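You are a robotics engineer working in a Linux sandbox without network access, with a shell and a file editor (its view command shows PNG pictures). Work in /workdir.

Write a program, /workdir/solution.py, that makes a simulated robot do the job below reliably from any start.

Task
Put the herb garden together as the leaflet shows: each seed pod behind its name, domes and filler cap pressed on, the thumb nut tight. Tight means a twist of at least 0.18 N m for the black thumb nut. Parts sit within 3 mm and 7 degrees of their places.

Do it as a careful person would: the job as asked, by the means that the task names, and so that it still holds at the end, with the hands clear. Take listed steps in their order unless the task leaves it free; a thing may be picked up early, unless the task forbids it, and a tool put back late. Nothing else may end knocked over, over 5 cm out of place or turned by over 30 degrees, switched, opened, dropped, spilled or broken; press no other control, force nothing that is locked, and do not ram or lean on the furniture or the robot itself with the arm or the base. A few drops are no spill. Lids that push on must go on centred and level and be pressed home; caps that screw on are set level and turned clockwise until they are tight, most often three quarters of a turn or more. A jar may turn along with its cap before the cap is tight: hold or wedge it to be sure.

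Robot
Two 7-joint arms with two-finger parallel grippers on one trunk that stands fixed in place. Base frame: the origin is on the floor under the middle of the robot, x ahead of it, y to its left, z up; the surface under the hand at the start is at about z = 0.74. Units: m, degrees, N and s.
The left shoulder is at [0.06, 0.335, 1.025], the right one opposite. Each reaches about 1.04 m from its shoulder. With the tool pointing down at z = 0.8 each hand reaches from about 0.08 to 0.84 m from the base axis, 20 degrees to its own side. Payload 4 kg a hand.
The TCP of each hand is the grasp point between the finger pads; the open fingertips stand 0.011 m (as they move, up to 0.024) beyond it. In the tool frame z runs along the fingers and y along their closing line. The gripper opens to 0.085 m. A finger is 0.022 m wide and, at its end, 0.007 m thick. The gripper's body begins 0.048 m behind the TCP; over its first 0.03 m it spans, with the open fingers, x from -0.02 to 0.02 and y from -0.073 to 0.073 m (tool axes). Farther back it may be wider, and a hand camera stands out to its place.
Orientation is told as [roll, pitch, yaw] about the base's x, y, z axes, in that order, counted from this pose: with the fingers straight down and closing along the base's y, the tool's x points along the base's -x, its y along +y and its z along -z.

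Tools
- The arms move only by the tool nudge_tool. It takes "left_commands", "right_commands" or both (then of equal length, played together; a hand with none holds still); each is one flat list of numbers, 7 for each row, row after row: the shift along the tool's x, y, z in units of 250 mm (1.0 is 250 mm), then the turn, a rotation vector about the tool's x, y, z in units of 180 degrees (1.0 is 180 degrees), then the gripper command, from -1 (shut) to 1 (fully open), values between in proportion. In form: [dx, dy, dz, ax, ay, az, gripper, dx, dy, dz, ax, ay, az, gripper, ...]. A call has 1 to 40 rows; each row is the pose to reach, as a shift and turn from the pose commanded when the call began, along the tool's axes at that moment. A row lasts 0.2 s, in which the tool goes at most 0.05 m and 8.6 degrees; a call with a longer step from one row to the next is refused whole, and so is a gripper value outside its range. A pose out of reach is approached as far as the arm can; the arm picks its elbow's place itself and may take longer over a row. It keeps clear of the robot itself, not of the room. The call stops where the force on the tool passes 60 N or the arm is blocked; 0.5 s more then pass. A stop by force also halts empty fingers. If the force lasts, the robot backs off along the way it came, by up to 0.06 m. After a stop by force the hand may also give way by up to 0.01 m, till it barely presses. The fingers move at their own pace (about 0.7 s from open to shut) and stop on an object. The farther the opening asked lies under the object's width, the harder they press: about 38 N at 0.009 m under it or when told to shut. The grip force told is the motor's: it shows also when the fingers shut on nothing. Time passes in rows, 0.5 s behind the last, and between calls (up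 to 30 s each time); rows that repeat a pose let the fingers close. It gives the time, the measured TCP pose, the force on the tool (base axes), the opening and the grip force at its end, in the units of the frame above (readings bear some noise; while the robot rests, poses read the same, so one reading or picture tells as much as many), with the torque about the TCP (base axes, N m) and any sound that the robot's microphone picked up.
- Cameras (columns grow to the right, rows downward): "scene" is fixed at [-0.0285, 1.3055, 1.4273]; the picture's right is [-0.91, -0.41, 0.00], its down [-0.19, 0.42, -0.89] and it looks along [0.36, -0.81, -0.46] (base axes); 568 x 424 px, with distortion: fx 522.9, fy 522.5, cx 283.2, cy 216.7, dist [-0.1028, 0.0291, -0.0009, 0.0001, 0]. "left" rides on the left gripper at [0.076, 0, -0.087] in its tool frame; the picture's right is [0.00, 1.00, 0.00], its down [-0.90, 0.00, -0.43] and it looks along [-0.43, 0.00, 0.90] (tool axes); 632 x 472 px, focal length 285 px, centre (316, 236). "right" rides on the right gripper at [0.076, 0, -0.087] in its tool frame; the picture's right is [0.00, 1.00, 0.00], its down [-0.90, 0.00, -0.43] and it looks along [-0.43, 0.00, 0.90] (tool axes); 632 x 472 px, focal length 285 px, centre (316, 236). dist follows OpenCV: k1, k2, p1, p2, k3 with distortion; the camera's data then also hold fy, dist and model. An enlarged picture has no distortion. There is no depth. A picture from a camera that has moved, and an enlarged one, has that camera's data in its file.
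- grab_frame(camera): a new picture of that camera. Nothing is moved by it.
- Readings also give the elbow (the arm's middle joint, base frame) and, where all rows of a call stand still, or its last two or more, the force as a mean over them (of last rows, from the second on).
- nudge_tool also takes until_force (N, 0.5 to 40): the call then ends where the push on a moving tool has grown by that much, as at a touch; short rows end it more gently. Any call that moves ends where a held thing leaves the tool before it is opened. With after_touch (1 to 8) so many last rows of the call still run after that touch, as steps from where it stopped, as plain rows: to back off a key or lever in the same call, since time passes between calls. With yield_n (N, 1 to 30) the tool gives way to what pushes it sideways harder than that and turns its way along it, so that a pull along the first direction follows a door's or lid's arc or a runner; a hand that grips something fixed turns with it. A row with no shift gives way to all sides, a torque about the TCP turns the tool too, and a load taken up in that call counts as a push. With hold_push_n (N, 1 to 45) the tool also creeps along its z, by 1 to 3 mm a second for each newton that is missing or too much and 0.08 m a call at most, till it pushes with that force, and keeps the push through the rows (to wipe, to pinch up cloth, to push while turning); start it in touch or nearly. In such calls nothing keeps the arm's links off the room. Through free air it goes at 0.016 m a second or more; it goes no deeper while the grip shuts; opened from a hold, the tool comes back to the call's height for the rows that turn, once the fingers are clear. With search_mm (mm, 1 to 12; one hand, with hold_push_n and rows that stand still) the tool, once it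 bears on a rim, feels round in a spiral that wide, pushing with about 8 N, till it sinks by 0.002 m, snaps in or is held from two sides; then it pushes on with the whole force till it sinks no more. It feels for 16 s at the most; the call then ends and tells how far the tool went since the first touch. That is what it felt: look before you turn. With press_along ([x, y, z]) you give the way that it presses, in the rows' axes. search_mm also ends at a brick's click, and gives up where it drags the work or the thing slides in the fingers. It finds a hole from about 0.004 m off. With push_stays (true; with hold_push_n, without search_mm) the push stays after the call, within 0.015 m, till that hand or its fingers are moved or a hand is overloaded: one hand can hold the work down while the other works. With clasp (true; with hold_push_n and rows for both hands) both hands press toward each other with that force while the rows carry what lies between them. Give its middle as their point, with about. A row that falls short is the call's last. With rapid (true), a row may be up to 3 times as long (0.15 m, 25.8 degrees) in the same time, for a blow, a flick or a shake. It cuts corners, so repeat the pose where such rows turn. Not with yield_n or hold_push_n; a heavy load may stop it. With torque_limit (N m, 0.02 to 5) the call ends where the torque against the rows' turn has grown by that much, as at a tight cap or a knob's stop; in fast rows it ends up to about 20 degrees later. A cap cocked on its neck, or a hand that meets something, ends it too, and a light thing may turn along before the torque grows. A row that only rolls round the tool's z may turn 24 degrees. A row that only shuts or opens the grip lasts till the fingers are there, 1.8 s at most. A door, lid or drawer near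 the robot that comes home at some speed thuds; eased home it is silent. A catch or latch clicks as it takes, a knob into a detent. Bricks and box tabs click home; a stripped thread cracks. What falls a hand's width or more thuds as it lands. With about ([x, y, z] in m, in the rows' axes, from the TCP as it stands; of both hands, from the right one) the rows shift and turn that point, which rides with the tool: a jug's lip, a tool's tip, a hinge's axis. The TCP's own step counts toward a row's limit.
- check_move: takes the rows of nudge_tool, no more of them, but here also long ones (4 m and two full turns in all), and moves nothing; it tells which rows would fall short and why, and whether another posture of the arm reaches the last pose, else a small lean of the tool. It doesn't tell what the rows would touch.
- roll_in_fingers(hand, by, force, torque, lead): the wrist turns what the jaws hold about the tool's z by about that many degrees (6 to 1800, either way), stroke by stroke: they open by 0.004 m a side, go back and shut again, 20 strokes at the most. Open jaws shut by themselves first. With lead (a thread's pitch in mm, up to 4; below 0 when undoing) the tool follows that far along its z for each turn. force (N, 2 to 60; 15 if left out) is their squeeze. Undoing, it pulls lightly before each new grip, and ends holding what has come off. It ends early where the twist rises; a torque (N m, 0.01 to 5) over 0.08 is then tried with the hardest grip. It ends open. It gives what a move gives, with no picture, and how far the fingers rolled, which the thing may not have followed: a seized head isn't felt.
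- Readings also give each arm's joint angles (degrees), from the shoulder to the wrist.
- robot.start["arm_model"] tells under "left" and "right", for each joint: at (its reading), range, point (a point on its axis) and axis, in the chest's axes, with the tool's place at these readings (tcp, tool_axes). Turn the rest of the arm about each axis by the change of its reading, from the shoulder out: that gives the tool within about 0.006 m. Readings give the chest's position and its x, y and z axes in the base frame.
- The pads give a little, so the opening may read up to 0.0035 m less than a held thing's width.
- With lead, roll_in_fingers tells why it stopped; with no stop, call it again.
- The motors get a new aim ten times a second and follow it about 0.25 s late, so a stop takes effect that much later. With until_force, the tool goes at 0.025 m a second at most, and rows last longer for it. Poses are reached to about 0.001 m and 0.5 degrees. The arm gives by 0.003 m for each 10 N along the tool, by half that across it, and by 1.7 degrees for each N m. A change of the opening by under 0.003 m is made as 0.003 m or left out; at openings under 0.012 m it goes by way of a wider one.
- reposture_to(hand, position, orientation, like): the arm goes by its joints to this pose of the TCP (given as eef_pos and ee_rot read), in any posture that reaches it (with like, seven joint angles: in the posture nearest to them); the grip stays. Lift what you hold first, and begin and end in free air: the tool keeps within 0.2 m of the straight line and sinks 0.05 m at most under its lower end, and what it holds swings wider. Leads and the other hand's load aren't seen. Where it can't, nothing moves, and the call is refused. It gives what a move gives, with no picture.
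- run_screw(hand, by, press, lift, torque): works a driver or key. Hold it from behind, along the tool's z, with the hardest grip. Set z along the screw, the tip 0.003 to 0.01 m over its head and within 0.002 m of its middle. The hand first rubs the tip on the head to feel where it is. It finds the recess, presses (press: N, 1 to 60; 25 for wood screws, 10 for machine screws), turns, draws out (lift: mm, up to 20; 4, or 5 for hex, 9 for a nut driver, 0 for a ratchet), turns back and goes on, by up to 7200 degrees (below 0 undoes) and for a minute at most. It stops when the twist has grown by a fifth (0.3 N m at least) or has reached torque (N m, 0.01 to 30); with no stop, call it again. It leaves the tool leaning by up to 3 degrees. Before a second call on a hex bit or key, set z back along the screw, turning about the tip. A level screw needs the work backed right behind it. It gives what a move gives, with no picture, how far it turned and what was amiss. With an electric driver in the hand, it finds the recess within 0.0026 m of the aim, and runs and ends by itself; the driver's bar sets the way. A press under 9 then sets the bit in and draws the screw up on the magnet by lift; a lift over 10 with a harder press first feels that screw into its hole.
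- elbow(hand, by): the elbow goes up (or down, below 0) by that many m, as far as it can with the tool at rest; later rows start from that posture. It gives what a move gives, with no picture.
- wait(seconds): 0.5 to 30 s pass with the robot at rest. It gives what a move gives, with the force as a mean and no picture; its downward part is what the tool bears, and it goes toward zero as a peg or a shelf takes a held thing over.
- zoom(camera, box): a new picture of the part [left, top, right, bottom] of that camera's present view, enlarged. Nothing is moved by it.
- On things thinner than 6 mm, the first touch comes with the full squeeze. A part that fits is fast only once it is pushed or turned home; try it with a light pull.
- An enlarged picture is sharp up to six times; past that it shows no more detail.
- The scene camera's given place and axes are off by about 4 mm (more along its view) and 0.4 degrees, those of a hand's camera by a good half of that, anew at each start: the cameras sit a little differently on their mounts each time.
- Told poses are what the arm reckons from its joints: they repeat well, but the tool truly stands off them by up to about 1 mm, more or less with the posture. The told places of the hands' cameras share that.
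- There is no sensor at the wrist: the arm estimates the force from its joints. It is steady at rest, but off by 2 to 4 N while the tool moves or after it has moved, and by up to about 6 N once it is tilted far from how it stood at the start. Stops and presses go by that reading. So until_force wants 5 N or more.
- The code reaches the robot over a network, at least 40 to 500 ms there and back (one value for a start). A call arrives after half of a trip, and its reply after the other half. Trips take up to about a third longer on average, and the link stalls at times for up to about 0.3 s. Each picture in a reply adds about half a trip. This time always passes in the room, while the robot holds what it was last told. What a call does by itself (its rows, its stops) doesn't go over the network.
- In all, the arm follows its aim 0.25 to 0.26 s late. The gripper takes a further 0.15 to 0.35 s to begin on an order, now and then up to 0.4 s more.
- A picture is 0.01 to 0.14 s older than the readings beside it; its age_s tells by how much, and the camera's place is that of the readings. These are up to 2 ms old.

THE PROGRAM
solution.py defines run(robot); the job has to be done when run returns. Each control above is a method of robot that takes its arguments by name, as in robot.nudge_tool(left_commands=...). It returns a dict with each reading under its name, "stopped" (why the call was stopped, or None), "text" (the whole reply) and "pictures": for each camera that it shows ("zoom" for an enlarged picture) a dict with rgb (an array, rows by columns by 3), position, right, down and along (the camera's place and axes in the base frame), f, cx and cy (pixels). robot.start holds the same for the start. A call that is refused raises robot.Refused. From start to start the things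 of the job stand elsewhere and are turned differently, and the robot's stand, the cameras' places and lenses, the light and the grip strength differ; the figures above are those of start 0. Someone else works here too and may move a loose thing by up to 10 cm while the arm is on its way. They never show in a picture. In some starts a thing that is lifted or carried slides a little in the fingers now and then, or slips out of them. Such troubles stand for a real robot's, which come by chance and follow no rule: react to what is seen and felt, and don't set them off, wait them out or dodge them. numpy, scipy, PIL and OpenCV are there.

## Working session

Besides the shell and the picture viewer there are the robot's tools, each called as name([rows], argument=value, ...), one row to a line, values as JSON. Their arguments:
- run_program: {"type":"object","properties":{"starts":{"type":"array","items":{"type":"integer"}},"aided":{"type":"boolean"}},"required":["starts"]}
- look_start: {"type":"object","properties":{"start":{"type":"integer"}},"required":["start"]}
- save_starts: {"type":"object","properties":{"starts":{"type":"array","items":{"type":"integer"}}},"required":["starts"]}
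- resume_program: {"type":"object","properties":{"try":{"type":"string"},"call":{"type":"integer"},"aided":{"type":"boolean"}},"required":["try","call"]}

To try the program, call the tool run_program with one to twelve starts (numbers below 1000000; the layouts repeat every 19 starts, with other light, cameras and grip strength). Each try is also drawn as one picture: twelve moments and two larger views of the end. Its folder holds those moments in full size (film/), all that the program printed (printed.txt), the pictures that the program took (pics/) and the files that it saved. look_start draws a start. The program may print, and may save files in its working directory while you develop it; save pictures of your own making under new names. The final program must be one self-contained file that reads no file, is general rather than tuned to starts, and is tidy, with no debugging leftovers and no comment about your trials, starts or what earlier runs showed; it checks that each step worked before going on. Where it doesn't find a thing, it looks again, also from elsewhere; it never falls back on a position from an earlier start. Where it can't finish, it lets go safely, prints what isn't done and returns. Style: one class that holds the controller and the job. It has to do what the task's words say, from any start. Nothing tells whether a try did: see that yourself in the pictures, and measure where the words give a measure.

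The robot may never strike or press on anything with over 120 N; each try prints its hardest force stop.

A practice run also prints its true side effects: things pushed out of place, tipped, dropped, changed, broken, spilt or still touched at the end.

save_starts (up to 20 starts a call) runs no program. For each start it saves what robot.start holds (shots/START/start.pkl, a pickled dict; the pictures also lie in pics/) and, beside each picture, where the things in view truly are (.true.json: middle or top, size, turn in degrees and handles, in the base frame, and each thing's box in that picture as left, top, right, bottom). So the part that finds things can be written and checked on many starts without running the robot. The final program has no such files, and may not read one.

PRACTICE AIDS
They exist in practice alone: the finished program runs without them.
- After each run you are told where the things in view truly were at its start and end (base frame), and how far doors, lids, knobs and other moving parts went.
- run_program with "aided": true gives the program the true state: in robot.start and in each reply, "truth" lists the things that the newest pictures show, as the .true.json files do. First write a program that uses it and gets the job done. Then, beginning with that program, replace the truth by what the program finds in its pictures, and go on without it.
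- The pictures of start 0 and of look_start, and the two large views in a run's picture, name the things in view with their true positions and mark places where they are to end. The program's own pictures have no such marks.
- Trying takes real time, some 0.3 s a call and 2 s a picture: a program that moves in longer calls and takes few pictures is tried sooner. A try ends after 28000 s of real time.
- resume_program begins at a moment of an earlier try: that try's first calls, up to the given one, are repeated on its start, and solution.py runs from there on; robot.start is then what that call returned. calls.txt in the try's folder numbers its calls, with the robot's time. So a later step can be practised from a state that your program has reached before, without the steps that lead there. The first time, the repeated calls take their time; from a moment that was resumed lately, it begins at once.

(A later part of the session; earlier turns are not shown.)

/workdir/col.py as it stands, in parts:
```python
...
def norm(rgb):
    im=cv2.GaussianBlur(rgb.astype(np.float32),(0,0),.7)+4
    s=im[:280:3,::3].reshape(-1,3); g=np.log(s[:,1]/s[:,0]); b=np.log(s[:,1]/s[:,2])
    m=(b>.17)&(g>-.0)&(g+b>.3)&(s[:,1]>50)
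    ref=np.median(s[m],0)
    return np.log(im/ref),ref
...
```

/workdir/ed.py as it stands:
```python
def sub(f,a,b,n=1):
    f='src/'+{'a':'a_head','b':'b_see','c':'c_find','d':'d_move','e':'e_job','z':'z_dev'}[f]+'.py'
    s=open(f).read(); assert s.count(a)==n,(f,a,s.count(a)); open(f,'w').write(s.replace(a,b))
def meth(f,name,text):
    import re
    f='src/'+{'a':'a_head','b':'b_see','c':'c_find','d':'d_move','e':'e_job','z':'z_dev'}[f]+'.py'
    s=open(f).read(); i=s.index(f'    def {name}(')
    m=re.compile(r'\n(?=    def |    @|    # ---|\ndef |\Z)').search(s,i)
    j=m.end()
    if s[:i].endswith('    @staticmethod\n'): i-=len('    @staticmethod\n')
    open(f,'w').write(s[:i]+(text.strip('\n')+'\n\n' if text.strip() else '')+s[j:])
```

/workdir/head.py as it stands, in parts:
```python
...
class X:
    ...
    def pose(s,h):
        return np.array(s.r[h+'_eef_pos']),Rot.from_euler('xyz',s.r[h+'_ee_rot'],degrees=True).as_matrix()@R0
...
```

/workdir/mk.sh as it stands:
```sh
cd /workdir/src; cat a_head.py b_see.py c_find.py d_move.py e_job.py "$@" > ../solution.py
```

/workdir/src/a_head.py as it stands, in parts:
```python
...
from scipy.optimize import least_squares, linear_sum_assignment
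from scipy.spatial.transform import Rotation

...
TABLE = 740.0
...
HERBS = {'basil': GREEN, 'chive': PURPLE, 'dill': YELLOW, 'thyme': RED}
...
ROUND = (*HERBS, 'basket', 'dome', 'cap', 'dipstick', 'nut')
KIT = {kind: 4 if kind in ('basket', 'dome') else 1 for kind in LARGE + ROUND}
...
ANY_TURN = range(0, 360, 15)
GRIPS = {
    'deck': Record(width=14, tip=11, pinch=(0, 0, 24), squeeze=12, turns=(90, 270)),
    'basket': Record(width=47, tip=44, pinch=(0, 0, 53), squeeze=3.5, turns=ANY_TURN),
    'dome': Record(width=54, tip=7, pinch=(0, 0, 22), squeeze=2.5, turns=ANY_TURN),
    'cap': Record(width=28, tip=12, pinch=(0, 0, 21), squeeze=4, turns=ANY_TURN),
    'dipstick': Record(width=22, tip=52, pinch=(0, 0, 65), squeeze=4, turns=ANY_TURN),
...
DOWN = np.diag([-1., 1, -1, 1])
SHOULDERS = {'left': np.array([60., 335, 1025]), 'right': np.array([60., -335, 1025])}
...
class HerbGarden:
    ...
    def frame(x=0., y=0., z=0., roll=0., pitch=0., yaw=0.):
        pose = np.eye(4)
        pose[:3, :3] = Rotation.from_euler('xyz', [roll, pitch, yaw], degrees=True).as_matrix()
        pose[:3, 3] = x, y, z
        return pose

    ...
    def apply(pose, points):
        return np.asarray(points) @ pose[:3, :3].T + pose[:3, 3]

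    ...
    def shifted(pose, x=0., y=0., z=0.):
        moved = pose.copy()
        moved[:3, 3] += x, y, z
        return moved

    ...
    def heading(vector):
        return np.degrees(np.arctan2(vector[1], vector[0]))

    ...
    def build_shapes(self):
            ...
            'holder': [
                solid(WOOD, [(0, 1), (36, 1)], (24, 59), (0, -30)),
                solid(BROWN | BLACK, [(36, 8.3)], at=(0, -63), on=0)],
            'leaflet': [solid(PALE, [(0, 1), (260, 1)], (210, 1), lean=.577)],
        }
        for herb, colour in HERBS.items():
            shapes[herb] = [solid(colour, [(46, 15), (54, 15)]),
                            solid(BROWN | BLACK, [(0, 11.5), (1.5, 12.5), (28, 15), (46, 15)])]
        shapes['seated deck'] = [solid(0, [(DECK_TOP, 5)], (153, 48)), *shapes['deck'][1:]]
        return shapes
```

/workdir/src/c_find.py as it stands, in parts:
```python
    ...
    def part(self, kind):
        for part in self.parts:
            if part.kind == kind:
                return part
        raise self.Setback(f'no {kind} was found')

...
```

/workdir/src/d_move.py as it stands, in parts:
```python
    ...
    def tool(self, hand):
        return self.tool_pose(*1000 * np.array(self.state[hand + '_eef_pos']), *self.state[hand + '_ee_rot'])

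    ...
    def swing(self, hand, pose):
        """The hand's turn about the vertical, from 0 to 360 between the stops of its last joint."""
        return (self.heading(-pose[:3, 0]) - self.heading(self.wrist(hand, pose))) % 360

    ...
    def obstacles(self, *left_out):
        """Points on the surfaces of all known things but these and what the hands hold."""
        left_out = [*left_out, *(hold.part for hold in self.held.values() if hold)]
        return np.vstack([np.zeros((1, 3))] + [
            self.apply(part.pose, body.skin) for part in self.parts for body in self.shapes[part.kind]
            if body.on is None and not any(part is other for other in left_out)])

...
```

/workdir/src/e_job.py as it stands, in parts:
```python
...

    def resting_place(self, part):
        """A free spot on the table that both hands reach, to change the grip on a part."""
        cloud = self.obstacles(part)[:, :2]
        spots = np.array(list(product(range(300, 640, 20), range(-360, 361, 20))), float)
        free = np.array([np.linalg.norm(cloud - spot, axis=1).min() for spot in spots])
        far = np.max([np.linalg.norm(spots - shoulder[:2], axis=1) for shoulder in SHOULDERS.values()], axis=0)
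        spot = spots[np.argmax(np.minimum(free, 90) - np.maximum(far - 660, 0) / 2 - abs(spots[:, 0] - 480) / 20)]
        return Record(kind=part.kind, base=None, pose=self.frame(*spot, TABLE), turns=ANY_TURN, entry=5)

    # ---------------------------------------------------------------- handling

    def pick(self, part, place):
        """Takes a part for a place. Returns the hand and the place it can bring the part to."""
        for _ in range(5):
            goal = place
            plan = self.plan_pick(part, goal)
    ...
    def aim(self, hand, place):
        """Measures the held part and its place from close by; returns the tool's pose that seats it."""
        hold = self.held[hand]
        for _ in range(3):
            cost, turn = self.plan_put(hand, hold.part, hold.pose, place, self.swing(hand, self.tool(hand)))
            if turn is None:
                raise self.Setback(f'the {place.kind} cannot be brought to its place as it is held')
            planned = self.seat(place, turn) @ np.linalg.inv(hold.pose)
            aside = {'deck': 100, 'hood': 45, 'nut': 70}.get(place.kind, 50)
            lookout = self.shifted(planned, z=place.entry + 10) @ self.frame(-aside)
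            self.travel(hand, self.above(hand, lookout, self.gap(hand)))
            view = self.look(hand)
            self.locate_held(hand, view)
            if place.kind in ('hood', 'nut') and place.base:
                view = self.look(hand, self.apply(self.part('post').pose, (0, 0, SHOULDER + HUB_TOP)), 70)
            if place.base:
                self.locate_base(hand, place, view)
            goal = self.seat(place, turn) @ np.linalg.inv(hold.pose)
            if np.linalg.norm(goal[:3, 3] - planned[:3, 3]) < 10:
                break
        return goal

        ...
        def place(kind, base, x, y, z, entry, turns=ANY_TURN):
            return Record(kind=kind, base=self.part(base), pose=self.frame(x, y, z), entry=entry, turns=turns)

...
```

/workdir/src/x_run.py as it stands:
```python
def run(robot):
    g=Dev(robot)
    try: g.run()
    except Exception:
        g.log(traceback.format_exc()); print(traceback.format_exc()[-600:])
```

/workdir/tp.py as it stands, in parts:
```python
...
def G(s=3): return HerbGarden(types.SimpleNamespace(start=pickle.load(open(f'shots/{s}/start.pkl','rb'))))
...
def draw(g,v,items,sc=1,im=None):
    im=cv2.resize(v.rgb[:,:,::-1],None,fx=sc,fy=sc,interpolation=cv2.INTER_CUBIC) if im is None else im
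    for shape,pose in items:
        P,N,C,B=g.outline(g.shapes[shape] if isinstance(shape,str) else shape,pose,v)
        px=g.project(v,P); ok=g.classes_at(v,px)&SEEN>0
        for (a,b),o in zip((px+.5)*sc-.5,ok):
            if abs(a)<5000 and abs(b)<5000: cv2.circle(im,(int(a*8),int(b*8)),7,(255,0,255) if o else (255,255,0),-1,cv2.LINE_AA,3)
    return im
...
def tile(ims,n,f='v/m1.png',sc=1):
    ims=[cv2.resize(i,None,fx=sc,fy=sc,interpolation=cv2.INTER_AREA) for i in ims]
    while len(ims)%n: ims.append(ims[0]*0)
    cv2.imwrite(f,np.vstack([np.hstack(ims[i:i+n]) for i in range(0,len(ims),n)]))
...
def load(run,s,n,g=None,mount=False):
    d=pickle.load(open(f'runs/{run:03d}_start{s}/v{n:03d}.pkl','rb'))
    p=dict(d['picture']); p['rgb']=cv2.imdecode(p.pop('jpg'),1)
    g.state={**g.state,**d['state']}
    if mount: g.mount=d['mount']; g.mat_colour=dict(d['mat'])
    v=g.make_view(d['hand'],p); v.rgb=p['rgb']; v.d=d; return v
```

```bash
cd /workdir && cat > dry.py <<'EOF'
from tp import *
import sys,traceback
class Fake:
    class Refused(Exception): pass
def dry(s):
    g=G(s); g.robot=Fake(); g.mount,g.parts,g.mat=pickle.load(open(f'v/survey{s}.pkl','rb')); g.state=dict(g.state)
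    st=dict(t=0,calls=0,width=None); out=[]
    def call(control,**kw):
        h='left' if 'left_commands' in kw else 'right'; rows=np.reshape(kw[h+'_commands'],(-1,7))
        d=np.diff(np.vstack([np.zeros(7),rows]),axis=0); assert len(rows)<=40 and np.linalg.norm(d[:,:3],axis=1).max()<=.2 and abs(rows[:,6]).max()<=1
        r=rows[-1]; M=np.eye(4); M[:3,3]=r[:3]*250; M[:3,:3]=Rotation.from_rotvec(r[3:6]*np.pi).as_matrix(); T=g.tool(h)@M
        g.state[h+'_eef_pos']=T[:3,3]/1000; g.state[h+'_ee_rot']=Rotation.from_matrix((T@DOWN)[:3,:3]).as_euler('xyz',degrees=True)
        gap=(r[6]+1)/2*85; g.state[h+'_finger_gap']=max(gap,st['width'] or 0)/1000; g.state[h+'_grip_force']=20; g.state[h+'_wrist_torque']=[0,0,.5]
        g.state[h+'_joint angles']=[0]*6+[(g.swing(h,T)-180)*(-1 if h=='left' else 1)]
        st['t']+=len(rows)*.2+.7; st['calls']+=1
        return dict(stopped='torque' if 'torque_limit' in kw else None)
    g.call=call; g.look=lambda *a:None; g.locate=lambda *a:True; g.locate_held=g.locate_base=lambda *a:None
    g.survey=lambda:None; g.read_labels=lambda v:list(HERBS)
    pp=g.plan_pick
    def plan_pick(part,place,*a):
        r=pp(part,place,*a); st['width']=GRIPS[part.kind].width
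        out.append(f"{part.kind[:4]}:{r.hand[0]}{r.lean or ''}{'' if place.base else '~'}({r.cost:.0f})" if r else part.kind+':none'); return r
    g.plan_pick=plan_pick
    def rec(): raise SystemExit
    g.recover=rec
    t=time.time(); p0=g.part('trough').pose
    try: g.run()
    except SystemExit: pass
    print(s,f"{time.time()-t:.0f}s sim{st['t']:.0f} calls{st['calls']} drag{(g.part('trough').pose-p0)[:2,3]}",*out,flush=True)
for s in sys.argv[1:]: dry(int(s))
EOF
export OMP_NUM_THREADS=1; (timeout 500 python dry.py 0 2 4 6 7 > v/a.txt 2>&1 & timeout 500 python dry.py 9 10 13 14 16 > v/b.txt 2>&1; wait); cat v/a.txt v/b.txt
```

```text
0 78s sim400 calls204 drag[-20. -20.] deck:r(2) bask:l(1) bask:r(1) bask:r(0) bask:r(0) basi:r(1) chiv:l(1) dill:r(1) thym:r(1) dome:r(10) dome:r(8) dome:r(7) dome:r(7) cap:l-8(10) dips:l-8(6) post:l(0) hood:l(0) nut:r(6)
2 69s sim403 calls202 drag[-180.   60.] deck:r-8(7) bask:r(1) bask:r(1) bask:r(0) bask:r8(4) basi:r(1) chiv:r(0) dill:r(1) thym:r(0) dome:r(8) dome:r(7) dome:r(7) dome:r(7) cap:r8(9) dips:l-8(9) post:l(0) hood:l(0) nut:l(2)
4 59s sim399 calls202 drag[-150.  -50.] deck:l(2) bask:r(2) bask:r(1) bask:r25(6) bask:l35(9) basi:r(2) chiv:r(1) dill:r(0) thym:r(0) dome:r(8) dome:r(8) dome:r(7) dome:r(7) cap:l-8(10) dips:l-25(11) post:l(1) hood:l(2) nut:l(2)
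6 69s sim399 calls201 drag[-110.   30.] deck:l16(7) bask:r(2) bask:r(0) bask:r-8(3) bask:r25(8) basi:r(0) chiv:r(0) dill:r(0) thym:r(0) dome:r(7) dome:r(7) dome:r(7) dome:r8(9) cap:r8(9) dips:l8(7) post:l8(2) hood:l(2) nut:l(2)
7 67s sim389 calls202 drag[-150.   40.] deck:r(5) bask:r(0) bask:r(1) bask:r(0) bask:r8(2) basi:r(0) chiv:r(0) dill:r(0) thym:r(1) dome:r(9) dome:r(7) dome:r(7) dome:r(8) cap:l8(10) dips:l8(7) post:l(1) hood:l(2) nut:l(2)
9 86s sim423 calls206 drag[0. 0.] deck:l(2) bask:r(2) bask:r(0) bask:r(0) bask:r(0) basi:r(1) chiv:l8(4) dill:r(1) thym:l(1) dome:r-8(11) dome:r-8(9) dome:r(8) dome:r(7) cap:r-8(9) dips:l-8(7) post:l(0) hood:l(3) nut:r(3)
10 61s sim395 calls200 drag[-130.  -30.] deck:l(2) bask:l(1) bask:r(2) bask:r(1) bask:r8(3) basi:r(0) chiv:r(0) dill:r8(3) thym:r(0) dome:r(8) dome:r(7) dome:r(7) dome:r(7) cap:l-8(11) dips:l-8(8) post:l(1) hood:l(1) nut:l(5)
13 64s sim420 calls210 drag[-60.  30.] deck:l(3) bask:r(2) bask:r(1) bask:r8(2) bask:r25(6) basi:r(1) chiv:r(1) dill:r(0) thym:r(0) dome:r(8) dome:r(7) dome:r(7) dome:r(7) cap:l-8(12) dipstick:none dips:r16~(6) dips:l-8(7) post:l(1) hood:l(3) nut:l(3)
14 81s sim400 calls203 drag[-80.  60.] deck:r(4) bask:r(0) bask:l(2) bask:r(2) bask:r(0) basi:r(0) chiv:r-8(2) dill:r(0) thym:r-16(3) dome:r-16(10) dome:r(9) dome:r(7) dome:r(7) cap:r-8(8) dips:r-8(6) post:r(1) hood:l(3) nut:r(3)
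16 73s sim397 calls203 drag[-170.  -50.] deck:l(4) bask:l(0) bask:l8(3) bask:l(1) bask:r-8(3) basi:r(2) chiv:r(1) dill:r(0) thym:r(0) dome:r(9) dome:r(7) dome:r(7) dome:r(7) cap:l-8(9) dips:l-8(6) post:l(1) hood:l(2) nut:l(2)
```

run_program(starts=[0,9,4], aided=true)

```text
start 0: the program ran to its end; ended at 94 s after 43 calls; force stops 0; side effects: herb deck is still touched; picture: runs/013_start0/film.png
truly, at the start (base frame, m): herb trough middle [0.508, 0.116, 0.776], turned -90.0 degrees; grey planter deck middle [0.336, 0.11, 0.755], turned -93.0 degrees; net basket middle [0.421, -0.404, 0.768], turned 58.0 degrees; green basil pod middle [0.598, -0.109, 0.767], turned -70.0 degrees; net basket middle [0.51, -0.161, 0.768], turned 64.0 degrees; purple chive pod middle [0.283, -0.244, 0.767], turned -117.0 degrees; net basket middle [0.679, -0.051, 0.768], turned -68.0 degrees; yellow dill pod middle [0.672, -0.137, 0.767], turned -124.0 degrees; net basket middle [0.335, -0.111, 0.768], turned -69.0 degrees; red thyme pod middle [0.324, -0.18, 0.767], turned -107.0 degrees; orange dipstick middle [0.628, 0.187, 0.775], turned -150.0 degrees; lamp post middle [0.57, 0.345, 0.836], turned -90.0 degrees; white lamp hood middle [0.517, 0.524, 0.75], turned -32.0 degrees; clear dome middle [0.403, -0.23, 0.758], turned -85.0 degrees; clear dome middle [0.396, -0.306, 0.758], turned -92.0 degrees; clear dome middle [0.477, -0.302, 0.758], turned -89.0 degrees
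truly, at the end (base frame, m): herb trough middle [0.508, 0.116, 0.776], turned -90.0 degrees; grey planter deck middle [0.341, 0.022, 0.787], turned -90.0 degrees; green basil pod middle [0.598, -0.109, 0.767], turned -70.0 degrees; net basket middle [0.51, -0.161, 0.768], turned 64.0 degrees; purple chive pod middle [0.283, -0.244, 0.767], turned -117.0 degrees; net basket middle [0.679, -0.051, 0.768], turned -68.0 degrees; yellow dill pod middle [0.672, -0.137, 0.767], turned -124.0 degrees; net basket middle [0.337, -0.11, 0.769], turned -69.0 degrees; red thyme pod middle [0.324, -0.18, 0.767], turned -107.0 degrees; orange dipstick middle [0.628, 0.187, 0.775], turned -150.0 degrees; lamp post middle [0.57, 0.345, 0.836], turned -90.0 degrees; white lamp hood middle [0.517, 0.524, 0.75], turned -32.0 degrees; clear dome middle [0.396, -0.306, 0.758], turned -92.0 degrees; clear dome middle [0.477, -0.302, 0.758], turned -89.0 degrees; clear dome middle [0.614, -0.297, 0.758], turned -106.0 degrees; blue filler cap middle [0.426, 0.339, 0.752], turned -92.0 degrees
deck: the trough is not where it was
olution.py", line 1169, in w
    try: r=f(s,*a,**k)
           ~^^^^^^^^^^
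  File "solution.py", line 1116, in recover
    self.insert(hand, place)
    ~~~~~~~~~~~^^^^^^^^^^^^^
  File "solution.py", line 1169, in w
    try: r=f(s,*a,**k)
           ~^^^^^^^^^^
  File "solution.py", line 967, in insert
    self.travel(hand, self.shifted(goal, z=place.entry + 5))
    ~~~~~~~~~~~^^^^^^^^^^^^^^^^^^^^^^^^^^^^^^^^^^^^^^^^^^^^^
  File "solution.py", line 804, in travel
    raise self.Setback(f'the {hand} arm fell short of its goal')
<run_path>.HerbGarden.Setback: the right arm fell short of its goal

start 9: the program ran to its end; ended at 103 s after 44 calls; force stops 0; side effects: herb deck is still touched; picture: runs/013_start9/film.png
truly, at the start (base frame, m): herb trough middle [0.495, -0.052, 0.776], turned -89.0 degrees; grey planter deck middle [0.298, -0.001, 0.755], turned -101.0 degrees; net basket middle [0.501, -0.283, 0.768], turned 157.0 degrees; green basil pod middle [0.381, -0.324, 0.767], turned -123.0 degrees; net basket middle [0.37, -0.58, 0.768], turned 107.0 degrees; purple chive pod middle [0.261, -0.368, 0.767], turned -101.0 degrees; net basket middle [0.268, -0.561, 0.768], turned 29.0 degrees; yellow dill pod middle [0.576, -0.398, 0.767], turned -8.0 degrees; net basket middle [0.629, -0.302, 0.768], turned -177.0 degrees; red thyme pod middle [0.259, -0.263, 0.767], turned -55.0 degrees; orange dipstick middle [0.603, 0.145, 0.775], turned -52.0 degrees; lamp post middle [0.52, 0.195, 0.836], turned -90.0 degrees; white lamp hood middle [0.362, 0.425, 0.75], turned 7.0 degrees; clear dome middle [0.256, -0.475, 0.758], turned -77.0 degrees; clear dome middle [0.351, -0.429, 0.758], turned -60.0 degrees; clear dome middle [0.442, -0.469, 0.758], turned -88.0 degrees
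truly, at the end (base frame, m): herb trough middle [0.495, -0.052, 0.776], turned -89.0 degrees; grey planter deck middle [0.324, -0.159, 0.787], turned -90.0 degrees; net basket middle [0.501, -0.283, 0.768], turned 157.0 degrees; green basil pod middle [0.383, -0.323, 0.767], turned -123.0 degrees; net basket middle [0.37, -0.58, 0.768], turned 107.0 degrees; purple chive pod middle [0.261, -0.368, 0.767], turned -101.0 degrees; net basket middle [0.268, -0.561, 0.768], turned 29.0 degrees; yellow dill pod middle [0.576, -0.398, 0.767], turned -8.0 degrees; net basket middle [0.629, -0.302, 0.768], turned -177.0 degrees; red thyme pod middle [0.26, -0.263, 0.768], turned -55.0 degrees; orange dipstick middle [0.603, 0.145, 0.775], turned -52.0 degrees; lamp post middle [0.52, 0.195, 0.836], turned -90.0 degrees; white lamp hood middle [0.362, 0.425, 0.75], turned 7.0 degrees; clear dome middle [0.256, -0.475, 0.758], turned -77.0 degrees; clear dome middle [0.351, -0.429, 0.758], turned -60.0 degrees; clear dome middle [0.442, -0.469, 0.758], turned -88.0 degrees
deck: the trough is not where it was
olution.py", line 1169, in w
    try: r=f(s,*a,**k)
           ~^^^^^^^^^^
  File "solution.py", line 1116, in recover
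    self.insert(hand, place)
    ~~~~~~~~~~~^^^^^^^^^^^^^
  File "solution.py", line 1169, in w
    try: r=f(s,*a,**k)
           ~^^^^^^^^^^
  File "solution.py", line 967, in insert
    self.travel(hand, self.shifted(goal, z=place.entry + 5))
    ~~~~~~~~~~~^^^^^^^^^^^^^^^^^^^^^^^^^^^^^^^^^^^^^^^^^^^^^
  File "solution.py", line 804, in travel
    raise self.Setback(f'the {hand} arm fell short of its goal')
<run_path>.HerbGarden.Setback: the right arm fell short of its goal

start 4: the program ran to its end; ended at 116 s after 52 calls; force stops 0; side effects: herb deck is still touched; picture: runs/013_start4/film.png
truly, at the start (base frame, m): herb trough middle [0.674, 0.126, 0.776], turned -86.0 degrees; grey planter deck middle [0.498, 0.095, 0.755], turned -88.0 degrees; net basket middle [0.584, -0.431, 0.768], turned 98.0 degrees; green basil pod middle [0.657, -0.201, 0.767], turned -79.0 degrees; net basket middle [0.869, 0.051, 0.768], turned -89.0 degrees; purple chive pod middle [0.439, -0.18, 0.767], turned 58.0 degrees; net basket middle [0.815, -0.076, 0.768], turned -158.0 degrees; yellow dill pod middle [0.728, -0.223, 0.767], turned 175.0 degrees; net basket middle [0.628, -0.119, 0.768], turned -128.0 degrees; red thyme pod middle [0.491, -0.138, 0.767], turned -96.0 degrees; orange dipstick middle [0.812, 0.144, 0.775], turned -173.0 degrees; lamp post middle [0.72, 0.345, 0.836], turned -90.0 degrees; white lamp hood middle [0.659, 0.509, 0.75], turned -156.0 degrees; clear dome middle [0.473, -0.323, 0.758], turned -74.0 degrees; clear dome middle [0.568, -0.272, 0.758], turned -90.0 degrees; clear dome middle [0.646, -0.293, 0.758], turned -19.0 degrees
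truly, at the end (base frame, m): herb trough middle [0.674, 0.126, 0.776], turned -86.0 degrees; grey planter deck middle [0.483, -0.026, 0.788], turned -105.0 degrees; net basket middle [0.584, -0.431, 0.768], turned 98.0 degrees; green basil pod middle [0.657, -0.201, 0.767], turned -79.0 degrees; net basket middle [0.869, 0.051, 0.768], turned -89.0 degrees; purple chive pod middle [0.439, -0.18, 0.767], turned 58.0 degrees; net basket middle [0.815, -0.076, 0.768], turned -158.0 degrees; yellow dill pod middle [0.728, -0.223, 0.767], turned 175.0 degrees; net basket middle [0.628, -0.119, 0.768], turned -128.0 degrees; red thyme pod middle [0.492, -0.14, 0.767], turned -96.0 degrees; orange dipstick middle [0.812, 0.144, 0.775], turned -173.0 degrees; lamp post middle [0.72, 0.345, 0.836], turned -90.0 degrees; white lamp hood middle [0.659, 0.509, 0.75], turned -156.0 degrees; clear dome middle [0.473, -0.323, 0.758], turned -74.0 degrees; clear dome middle [0.568, -0.272, 0.758], turned -90.0 degrees; clear dome middle [0.646, -0.293, 0.758], turned -19.0 degrees
deck: the trough is not where it was
solution.py", line 1169, in w
    try: r=f(s,*a,**k)
           ~^^^^^^^^^^
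  File "solution.py", line 1116, in recover
    self.insert(hand, place)
    ~~~~~~~~~~~^^^^^^^^^^^^^
  File "solution.py", line 1169, in w
    try: r=f(s,*a,**k)
           ~^^^^^^^^^^
  File "solution.py", line 967, in insert
    self.travel(hand, self.shifted(goal, z=place.entry + 5))
    ~~~~~~~~~~~^^^^^^^^^^^^^^^^^^^^^^^^^^^^^^^^^^^^^^^^^^^^^
  File "solution.py", line 804, in travel
    raise self.Setback(f'the {hand} arm fell short of its goal')
<run_path>.HerbGarden.Setback: the left arm fell short of its goal
```

```bash
cd /workdir && grep -v '^  ' runs/013_start0/log.txt | tail -n 32 | cut -c1-210; cat > vw.py <<'EOF'
from tp import *
import sys
# vw.py run start:view ... [scale]
ims=[]; run=int(sys.argv[1])
for a in sys.argv[2:]:
    s,n=map(int,a.split(':')); g=G(s%19); v=load(run,s,n,g,True); d=v.d
    items=[(k if not(k=='deck' and pl) else 'seated deck',p) for k,p,pl in d['parts'] if not(d['hold'] and k==d['hold'][0] and not pl and KIT[k]==1) and k!='leaflet']
    if d['hold']: items.append((d['hold'][0],v.tool@d['hold'][1]))
    items=[(k,p) for k,p in items if ((p[:3,3]-v.pose[:3,3])@v.pose[:3,2])>20]
    im=cv2.resize(draw(g,v,items,1.5),(948,708)); cv2.putText(im,f"{a} {d['tag']}",(5,700),0,.8,(255,255,255),2); ims.append(im)
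n=len(ims); tile(ims,1 if n==1 else 2 if n<5 else 3,sc=1 if n<3 else .8 if n<5 else .62)
EOF
python vw.py 13 0:16 0:17 9:17 4:17
```

```text
71 c33 view 15 right survey
71 c33 survey ([('deck', [336.5, 111.2, 740.0, 0.0, 0.0, -93.3]), ('trough', [490.3, 117.2, 740.0, -0.0, -0.0, -90.0]), ('leaflet', [747.4, 364.0, 740.0, 0.0, -0.0, -92.7]), ('hood', [517.3, 524.5, 740.0, 0.0, 
71 c33 plan_pick ('deck', ('right', 90, 0, 30, 0.7)) (0s)
80 c34   . r 2  [335.9, 111.6, 853.4] [-0.2, 0.1, -3.5] F [1.1, 1.1, 1.4] Tz -0.11 g 30.4 0.1 q7 78.3  
80 c35 view 16 right pick
80 c35 locate ('deck', True, [336.4, 111.5, 740.0, 0.0, 0.0, -93.4], 'err[0.4, 1.5, 0.0] yaw-93.0 tilt0') (0s)
82 c36   . r 4  [336.9, 111.4, 801.7] [0.1, 0.0, -3.4] F [-0.3, 0.0, 2.6] Tz 0.14 g 30.4 0.0 q7 75.5  
84 c37   . r 7 {'until_force': 6} [335.9, 111.7, 775.3] [0.1, 0.0, -3.4] F [0.3, 0.2, 0.3] Tz 0.07 g 30.4 0.1 q7 74.3  
85 c38   . r 1  [336.0, 111.9, 775.8] [0.1, 0.0, -3.4] F [1.2, 1.3, 1.3] Tz -0.06 g 13.9 37.8 q7 74.3  
85 c38 pick  (26s)
89 c39   . r 14  [590.0, 117.8, 865.3] [0.1, -0.1, 0.1] F [2.5, 0.3, -2.5] Tz 0.0 g 13.9 37.9 q7 124.8  
89 c40 view 17 right aim
89 c40 locate_held ([-0.4, 1.1, 35.2, -179.9, -0.0, -90.0], 'err[0.5, 0.9, 0.1] yaw-90.0 tilt0') (0s)
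89 c40 locate_base RAISED Setback('the trough is not where it was')
89 c40 aim RAISED Setback('the trough is not where it was')
89 c40 insert RAISED Setback('the trough is not where it was')
89 c40 install RAISED Setback('the trough is not where it was')
91 c41   . r 5  [439.2, 18.0, 870.7] [0.1, 0.1, 0.0] F [0.0, 2.0, -0.6] Tz 0.06 g 13.9 38.1 q7 96.1  
91 c42 view 18 right aim
91 c42 locate_held ([-0.2, 1.6, 34.6, -179.9, 0.1, -90.0], 'err[0.3, 0.7, 0.1] yaw-90.0 tilt0') (0s)
91 c42 aim  (7s)
94 c43   . r 10  [340.8, 22.7, 805.7] [-0.9, -0.3, 0.2] F [-1.3, -3.4, 41.5] Tz 0.13 g 17.3 38.1 q7 78.0  
94 c43 insert RAISED Setback('the right arm fell short of its goal')
94 c43 recover RAISED Setback('the right arm fell short of its goal')
94 c43 Traceback (most recent call last):
<run_path>.HerbGarden.Setback: the trough is not where it was

During handling of the above exception, another exception occurred:

Traceback (most recent call last):
<run_path>.HerbGarden.Setback: the right arm fell short of its goal
```

View /workdir/v/m1.png

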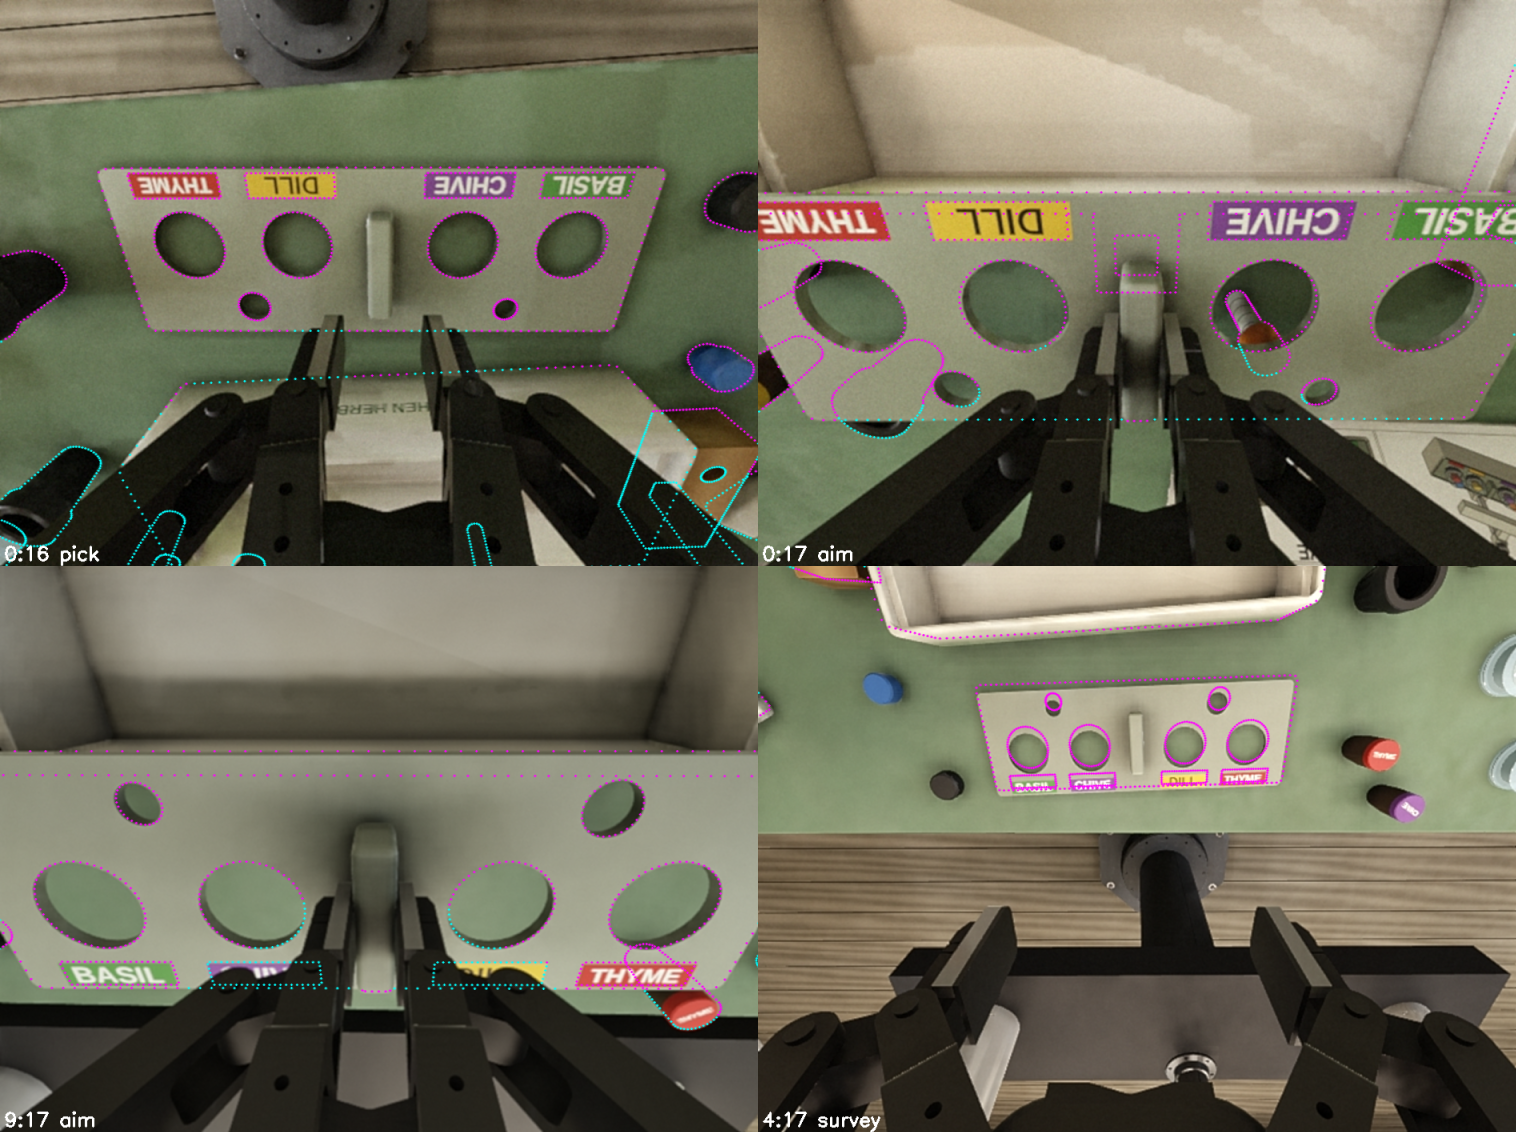

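```bash
cd /workdir && python - <<'EOF'
from ed import *
sub('e',"""            aside = {'deck': 100, 'hood': 45, 'nut': 70}.get(place.kind, 50)
            lookout = self.shifted(planned, z=place.entry + 10) @ self.frame(-aside)
""","""            aside, height = {'deck': (45, 150), 'hood': (45, 10), 'nut': (70, 10)}.get(place.kind, (50, 10))
            lookout = self.shifted(planned, z=place.entry + height) @ self.frame(-aside)
""")
meth('e','resting_place','''
    def resting_place(self, part):
        """A free spot on the mat that both hands reach, to put a part down or change the grip on it."""
        cloud = self.obstacles(part)[:, :2]
        yaw = 0 if part.kind in ROUND else self.heading(part.pose[:3, 0])
        foot = self.apply(self.frame(yaw=yaw), np.vstack([body.skin for body in self.shapes[part.kind]]))[::5, :2]
        spots = np.array([spot for spot in product(range(280, 700, 20), range(-500, 501, 20))
                          if cv2.pointPolygonTest(self.mat, spot, True) > 50], float)
        free = KDTree(cloud).query(spots[:, None] + foot, distance_upper_bound=70)[0].min(axis=1)
        far = np.max([np.linalg.norm(spots - shoulder[:2], axis=1) for shoulder in SHOULDERS.values()], axis=0)
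        worth = np.minimum(free, 70) + 50 * np.minimum(free - 15, 0) - np.maximum(far - 660, 0) / 2
        spot = spots[np.argmax(worth - abs(spots[:, 0] - 480) / 20)]
        return Record(kind=part.kind, base=None, pose=self.frame(*spot, TABLE, yaw=yaw), entry=20,
                      turns=ANY_TURN if part.kind in ROUND else (0,))
''')
sub('a',"from scipy.spatial.transform","from scipy.spatial import KDTree\nfrom scipy.spatial.transform")
EOF
grep -v '^  ' runs/013_start4/log.txt | head -n 24 | cut -c1-110 | tail -n 14; grep -o "\[\], {.*" runs/013_start*/log.txt | cut -c1-200
sed -i 's/print(traceback.format_exc()\[-600:\])/print(traceback.format_exc()[-150:])/' src/x_run.py; sh mk.sh z_dev.py x_run.py
```

```text
15 c9 view 5 right survey
16 c10   . r 2  [399.9, -520.2, 1069.5] [-0.1, -0.4, 151.2] F [0.8, -0.4, -0.2] Tz -0.15 g 85.3 0.0 q7 5.8  
19 c11   . l 10  [402.1, 130.7, 1098.5] [-0.2, -0.4, 149.0] F [1.0, -0.7, -0.3] Tz 0.24 g 85.3 0.1 q7 -6.2  
19 c12 view 6 left survey
22 c13   . l 5  [589.6, 129.9, 1100.1] [0.1, 20.2, 158.8] F [0.7, 0.5, 1.5] Tz 0.19 g 85.3 0.0 q7 -8.5  
22 c14 view 7 left survey
25 c15   . l 9  [589.1, 449.6, 1100.1] [-0.2, 20.1, -167.5] F [0.4, -1.4, 1.0] Tz 0.1 g 85.3 0.0 q7 -4.5  
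25 c16 view 8 left survey
28 c17   . l 5  [420.4, 500.1, 1099.6] [0.1, -0.1, -155.6] F [0.7, -0.8, 1.0] Tz 0.06 g 85.3 0.1 q7 -0.8  
28 c18 view 9 left survey
42 c19   . l 6  [329.9, 299.4, 1101.0] [-0.3, -9.8, 172.7] F [1.5, 0.1, 1.2] Tz 0.2 g 85.3 0.1 q7 -0.5  
42 c20 view 10 left survey
45 c21   . l 10  [500.6, -28.2, 1101.8] [0.5, 10.0, 140.4] F [0.1, 0.0, 0.3] Tz 0.07 g 85.3 0.1 q7 -11.6  
45 c22 view 11 left survey
runs/013_start0/log.txt:[], {'left': [2.1, -0.4, -0.2, 0.1, 0.1, 0.1], 'right': [-1.2, 1.2, -3.3, 0.2, -0.1, -0.1]}) (188s)
runs/013_start4/log.txt:[], {'left': [2.5, -0.1, 1.7, 0.0, 0.1, 0.0], 'right': [0.4, -0.6, -2.6, 0.2, 0.2, 0.0]}) (233s)
runs/013_start9/log.txt:[], {'left': [3.0, -0.4, -2.7, -0.1, -0.0, -0.0], 'right': [2.0, 0.6, 3.5, -0.1, -0.2, -0.1]}) (200s)
```

run_program(starts=[0,9], aided=true)

```text
start 0: the program ran to its end; ended at 1074 s after 562 calls; force stops 0; side effects: none; picture: runs/014_start0/film.png
truly, at the start (base frame, m): herb trough middle [0.508, 0.116, 0.776], turned -90.0 degrees; grey planter deck middle [0.336, 0.11, 0.755], turned -93.0 degrees; net basket middle [0.421, -0.404, 0.768], turned 58.0 degrees; green basil pod middle [0.598, -0.109, 0.767], turned -70.0 degrees; net basket middle [0.51, -0.161, 0.768], turned 64.0 degrees; purple chive pod middle [0.283, -0.244, 0.767], turned -117.0 degrees; net basket middle [0.679, -0.051, 0.768], turned -68.0 degrees; yellow dill pod middle [0.672, -0.137, 0.767], turned -124.0 degrees; net basket middle [0.335, -0.111, 0.768], turned -69.0 degrees; red thyme pod middle [0.324, -0.18, 0.767], turned -107.0 degrees; orange dipstick middle [0.628, 0.187, 0.775], turned -150.0 degrees; lamp post middle [0.57, 0.345, 0.836], turned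 -90.0 degrees; white lamp hood middle [0.517, 0.524, 0.75], turned -32.0 degrees; clear dome middle [0.403, -0.23, 0.758], turned -85.0 degrees; clear dome middle [0.396, -0.306, 0.758], turned -92.0 degrees; clear dome middle [0.477, -0.302, 0.758], turned -89.0 degrees
truly, at the end (base frame, m): herb trough middle [0.492, 0.096, 0.776], turned -90.0 degrees; grey planter deck middle [0.474, 0.095, 0.819], turned -90.0 degrees; net basket middle [0.466, 0.146, 0.798], turned 118.0 degrees; green basil pod middle [0.465, 0.211, 0.813], turned -27.0 degrees; net basket middle [0.466, 0.044, 0.798], turned 110.0 degrees; purple chive pod middle [0.466, 0.145, 0.813], turned -72.0 degrees; net basket middle [0.467, -0.021, 0.798], turned -46.0 degrees; yellow dill pod middle [0.466, 0.044, 0.813], turned -79.0 degrees; net basket middle [0.466, 0.212, 0.798], turned -9.0 degrees; red thyme pod middle [0.466, -0.02, 0.813], turned -102.0 degrees; orange dipstick middle [0.511, 0.179, 0.795], turned -150.0 degrees; lamp post middle [0.547, 0.093, 0.884], turned -90.0 degrees; white lamp hood middle [0.497, 0.092, 0.951], turned -93.0 degrees; clear dome middle [0.466, 0.146, 0.837], turned -56.0 degrees; clear dome middle [0.466, 0.212, 0.837], turned -46.0 degrees; clear dome middle [0.466, 0.044, 0.837], turned -44.0 degrees
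dome: the right hand was stopped: stopped in row 2 (right hand): the held thing left the tool; the commanded pose is now the measured one
dome: no dome was found
cap: the left hand was stopped: stopped in row 2 (left hand): the held thing left the tool; the commanded pose is now the measured one
cap: no cap was found
dipstick: the dipstick cannot be brought to its place as it is held
nut: the nut did not get tight
nut: no nut was found

start 9: the program ran to its end; ended at 743 s after 320 calls; force stops 0; side effects: none; picture: runs/014_start9/film.png
truly, at the start (base frame, m): herb trough middle [0.495, -0.052, 0.776], turned -89.0 degrees; grey planter deck middle [0.298, -0.001, 0.755], turned -101.0 degrees; net basket middle [0.501, -0.283, 0.768], turned 157.0 degrees; green basil pod middle [0.381, -0.324, 0.767], turned -123.0 degrees; net basket middle [0.37, -0.58, 0.768], turned 107.0 degrees; purple chive pod middle [0.261, -0.368, 0.767], turned -101.0 degrees; net basket middle [0.268, -0.561, 0.768], turned 29.0 degrees; yellow dill pod middle [0.576, -0.398, 0.767], turned -8.0 degrees; net basket middle [0.629, -0.302, 0.768], turned -177.0 degrees; red thyme pod middle [0.259, -0.263, 0.767], turned -55.0 degrees; orange dipstick middle [0.603, 0.145, 0.775], turned -52.0 degrees; lamp post middle [0.52, 0.195, 0.836], turned -90.0 degrees; white lamp hood middle [0.362, 0.425, 0.75], turned 7.0 degrees; clear dome middle [0.256, -0.475, 0.758], turned -77.0 degrees; clear dome middle [0.351, -0.429, 0.758], turned -60.0 degrees; clear dome middle [0.442, -0.469, 0.758], turned -88.0 degrees
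truly, at the end (base frame, m): herb trough middle [0.496, -0.051, 0.776], turned -89.0 degrees; grey planter deck middle [0.478, -0.051, 0.819], turned -89.0 degrees; net basket middle [0.471, -0.1, 0.798], turned -161.0 degrees; green basil pod middle [0.469, 0.065, 0.813], turned -76.0 degrees; net basket middle [0.469, 0.0, 0.798], turned -176.0 degrees; purple chive pod middle [0.47, -0.001, 0.813], turned -60.0 degrees; net basket middle [0.468, 0.066, 0.798], turned 122.0 degrees; yellow dill pod middle [0.47, -0.101, 0.813], turned 53.0 degrees; net basket middle [0.472, -0.168, 0.798], turned -161.0 degrees; red thyme pod middle [0.473, -0.168, 0.813], turned -23.0 degrees; orange dipstick middle [0.512, 0.032, 0.795], turned -67.0 degrees; lamp post middle [0.555, -0.051, 0.861], turned -89.0 degrees; white lamp hood middle [0.507, -0.051, 0.929], turned -92.0 degrees; clear dome middle [0.468, 0.066, 0.837], turned 0.0 degrees; clear dome middle [0.469, 0.0, 0.837], turned 0.0 degrees; clear dome middle [0.471, -0.1, 0.837], turned -25.0 degrees
```

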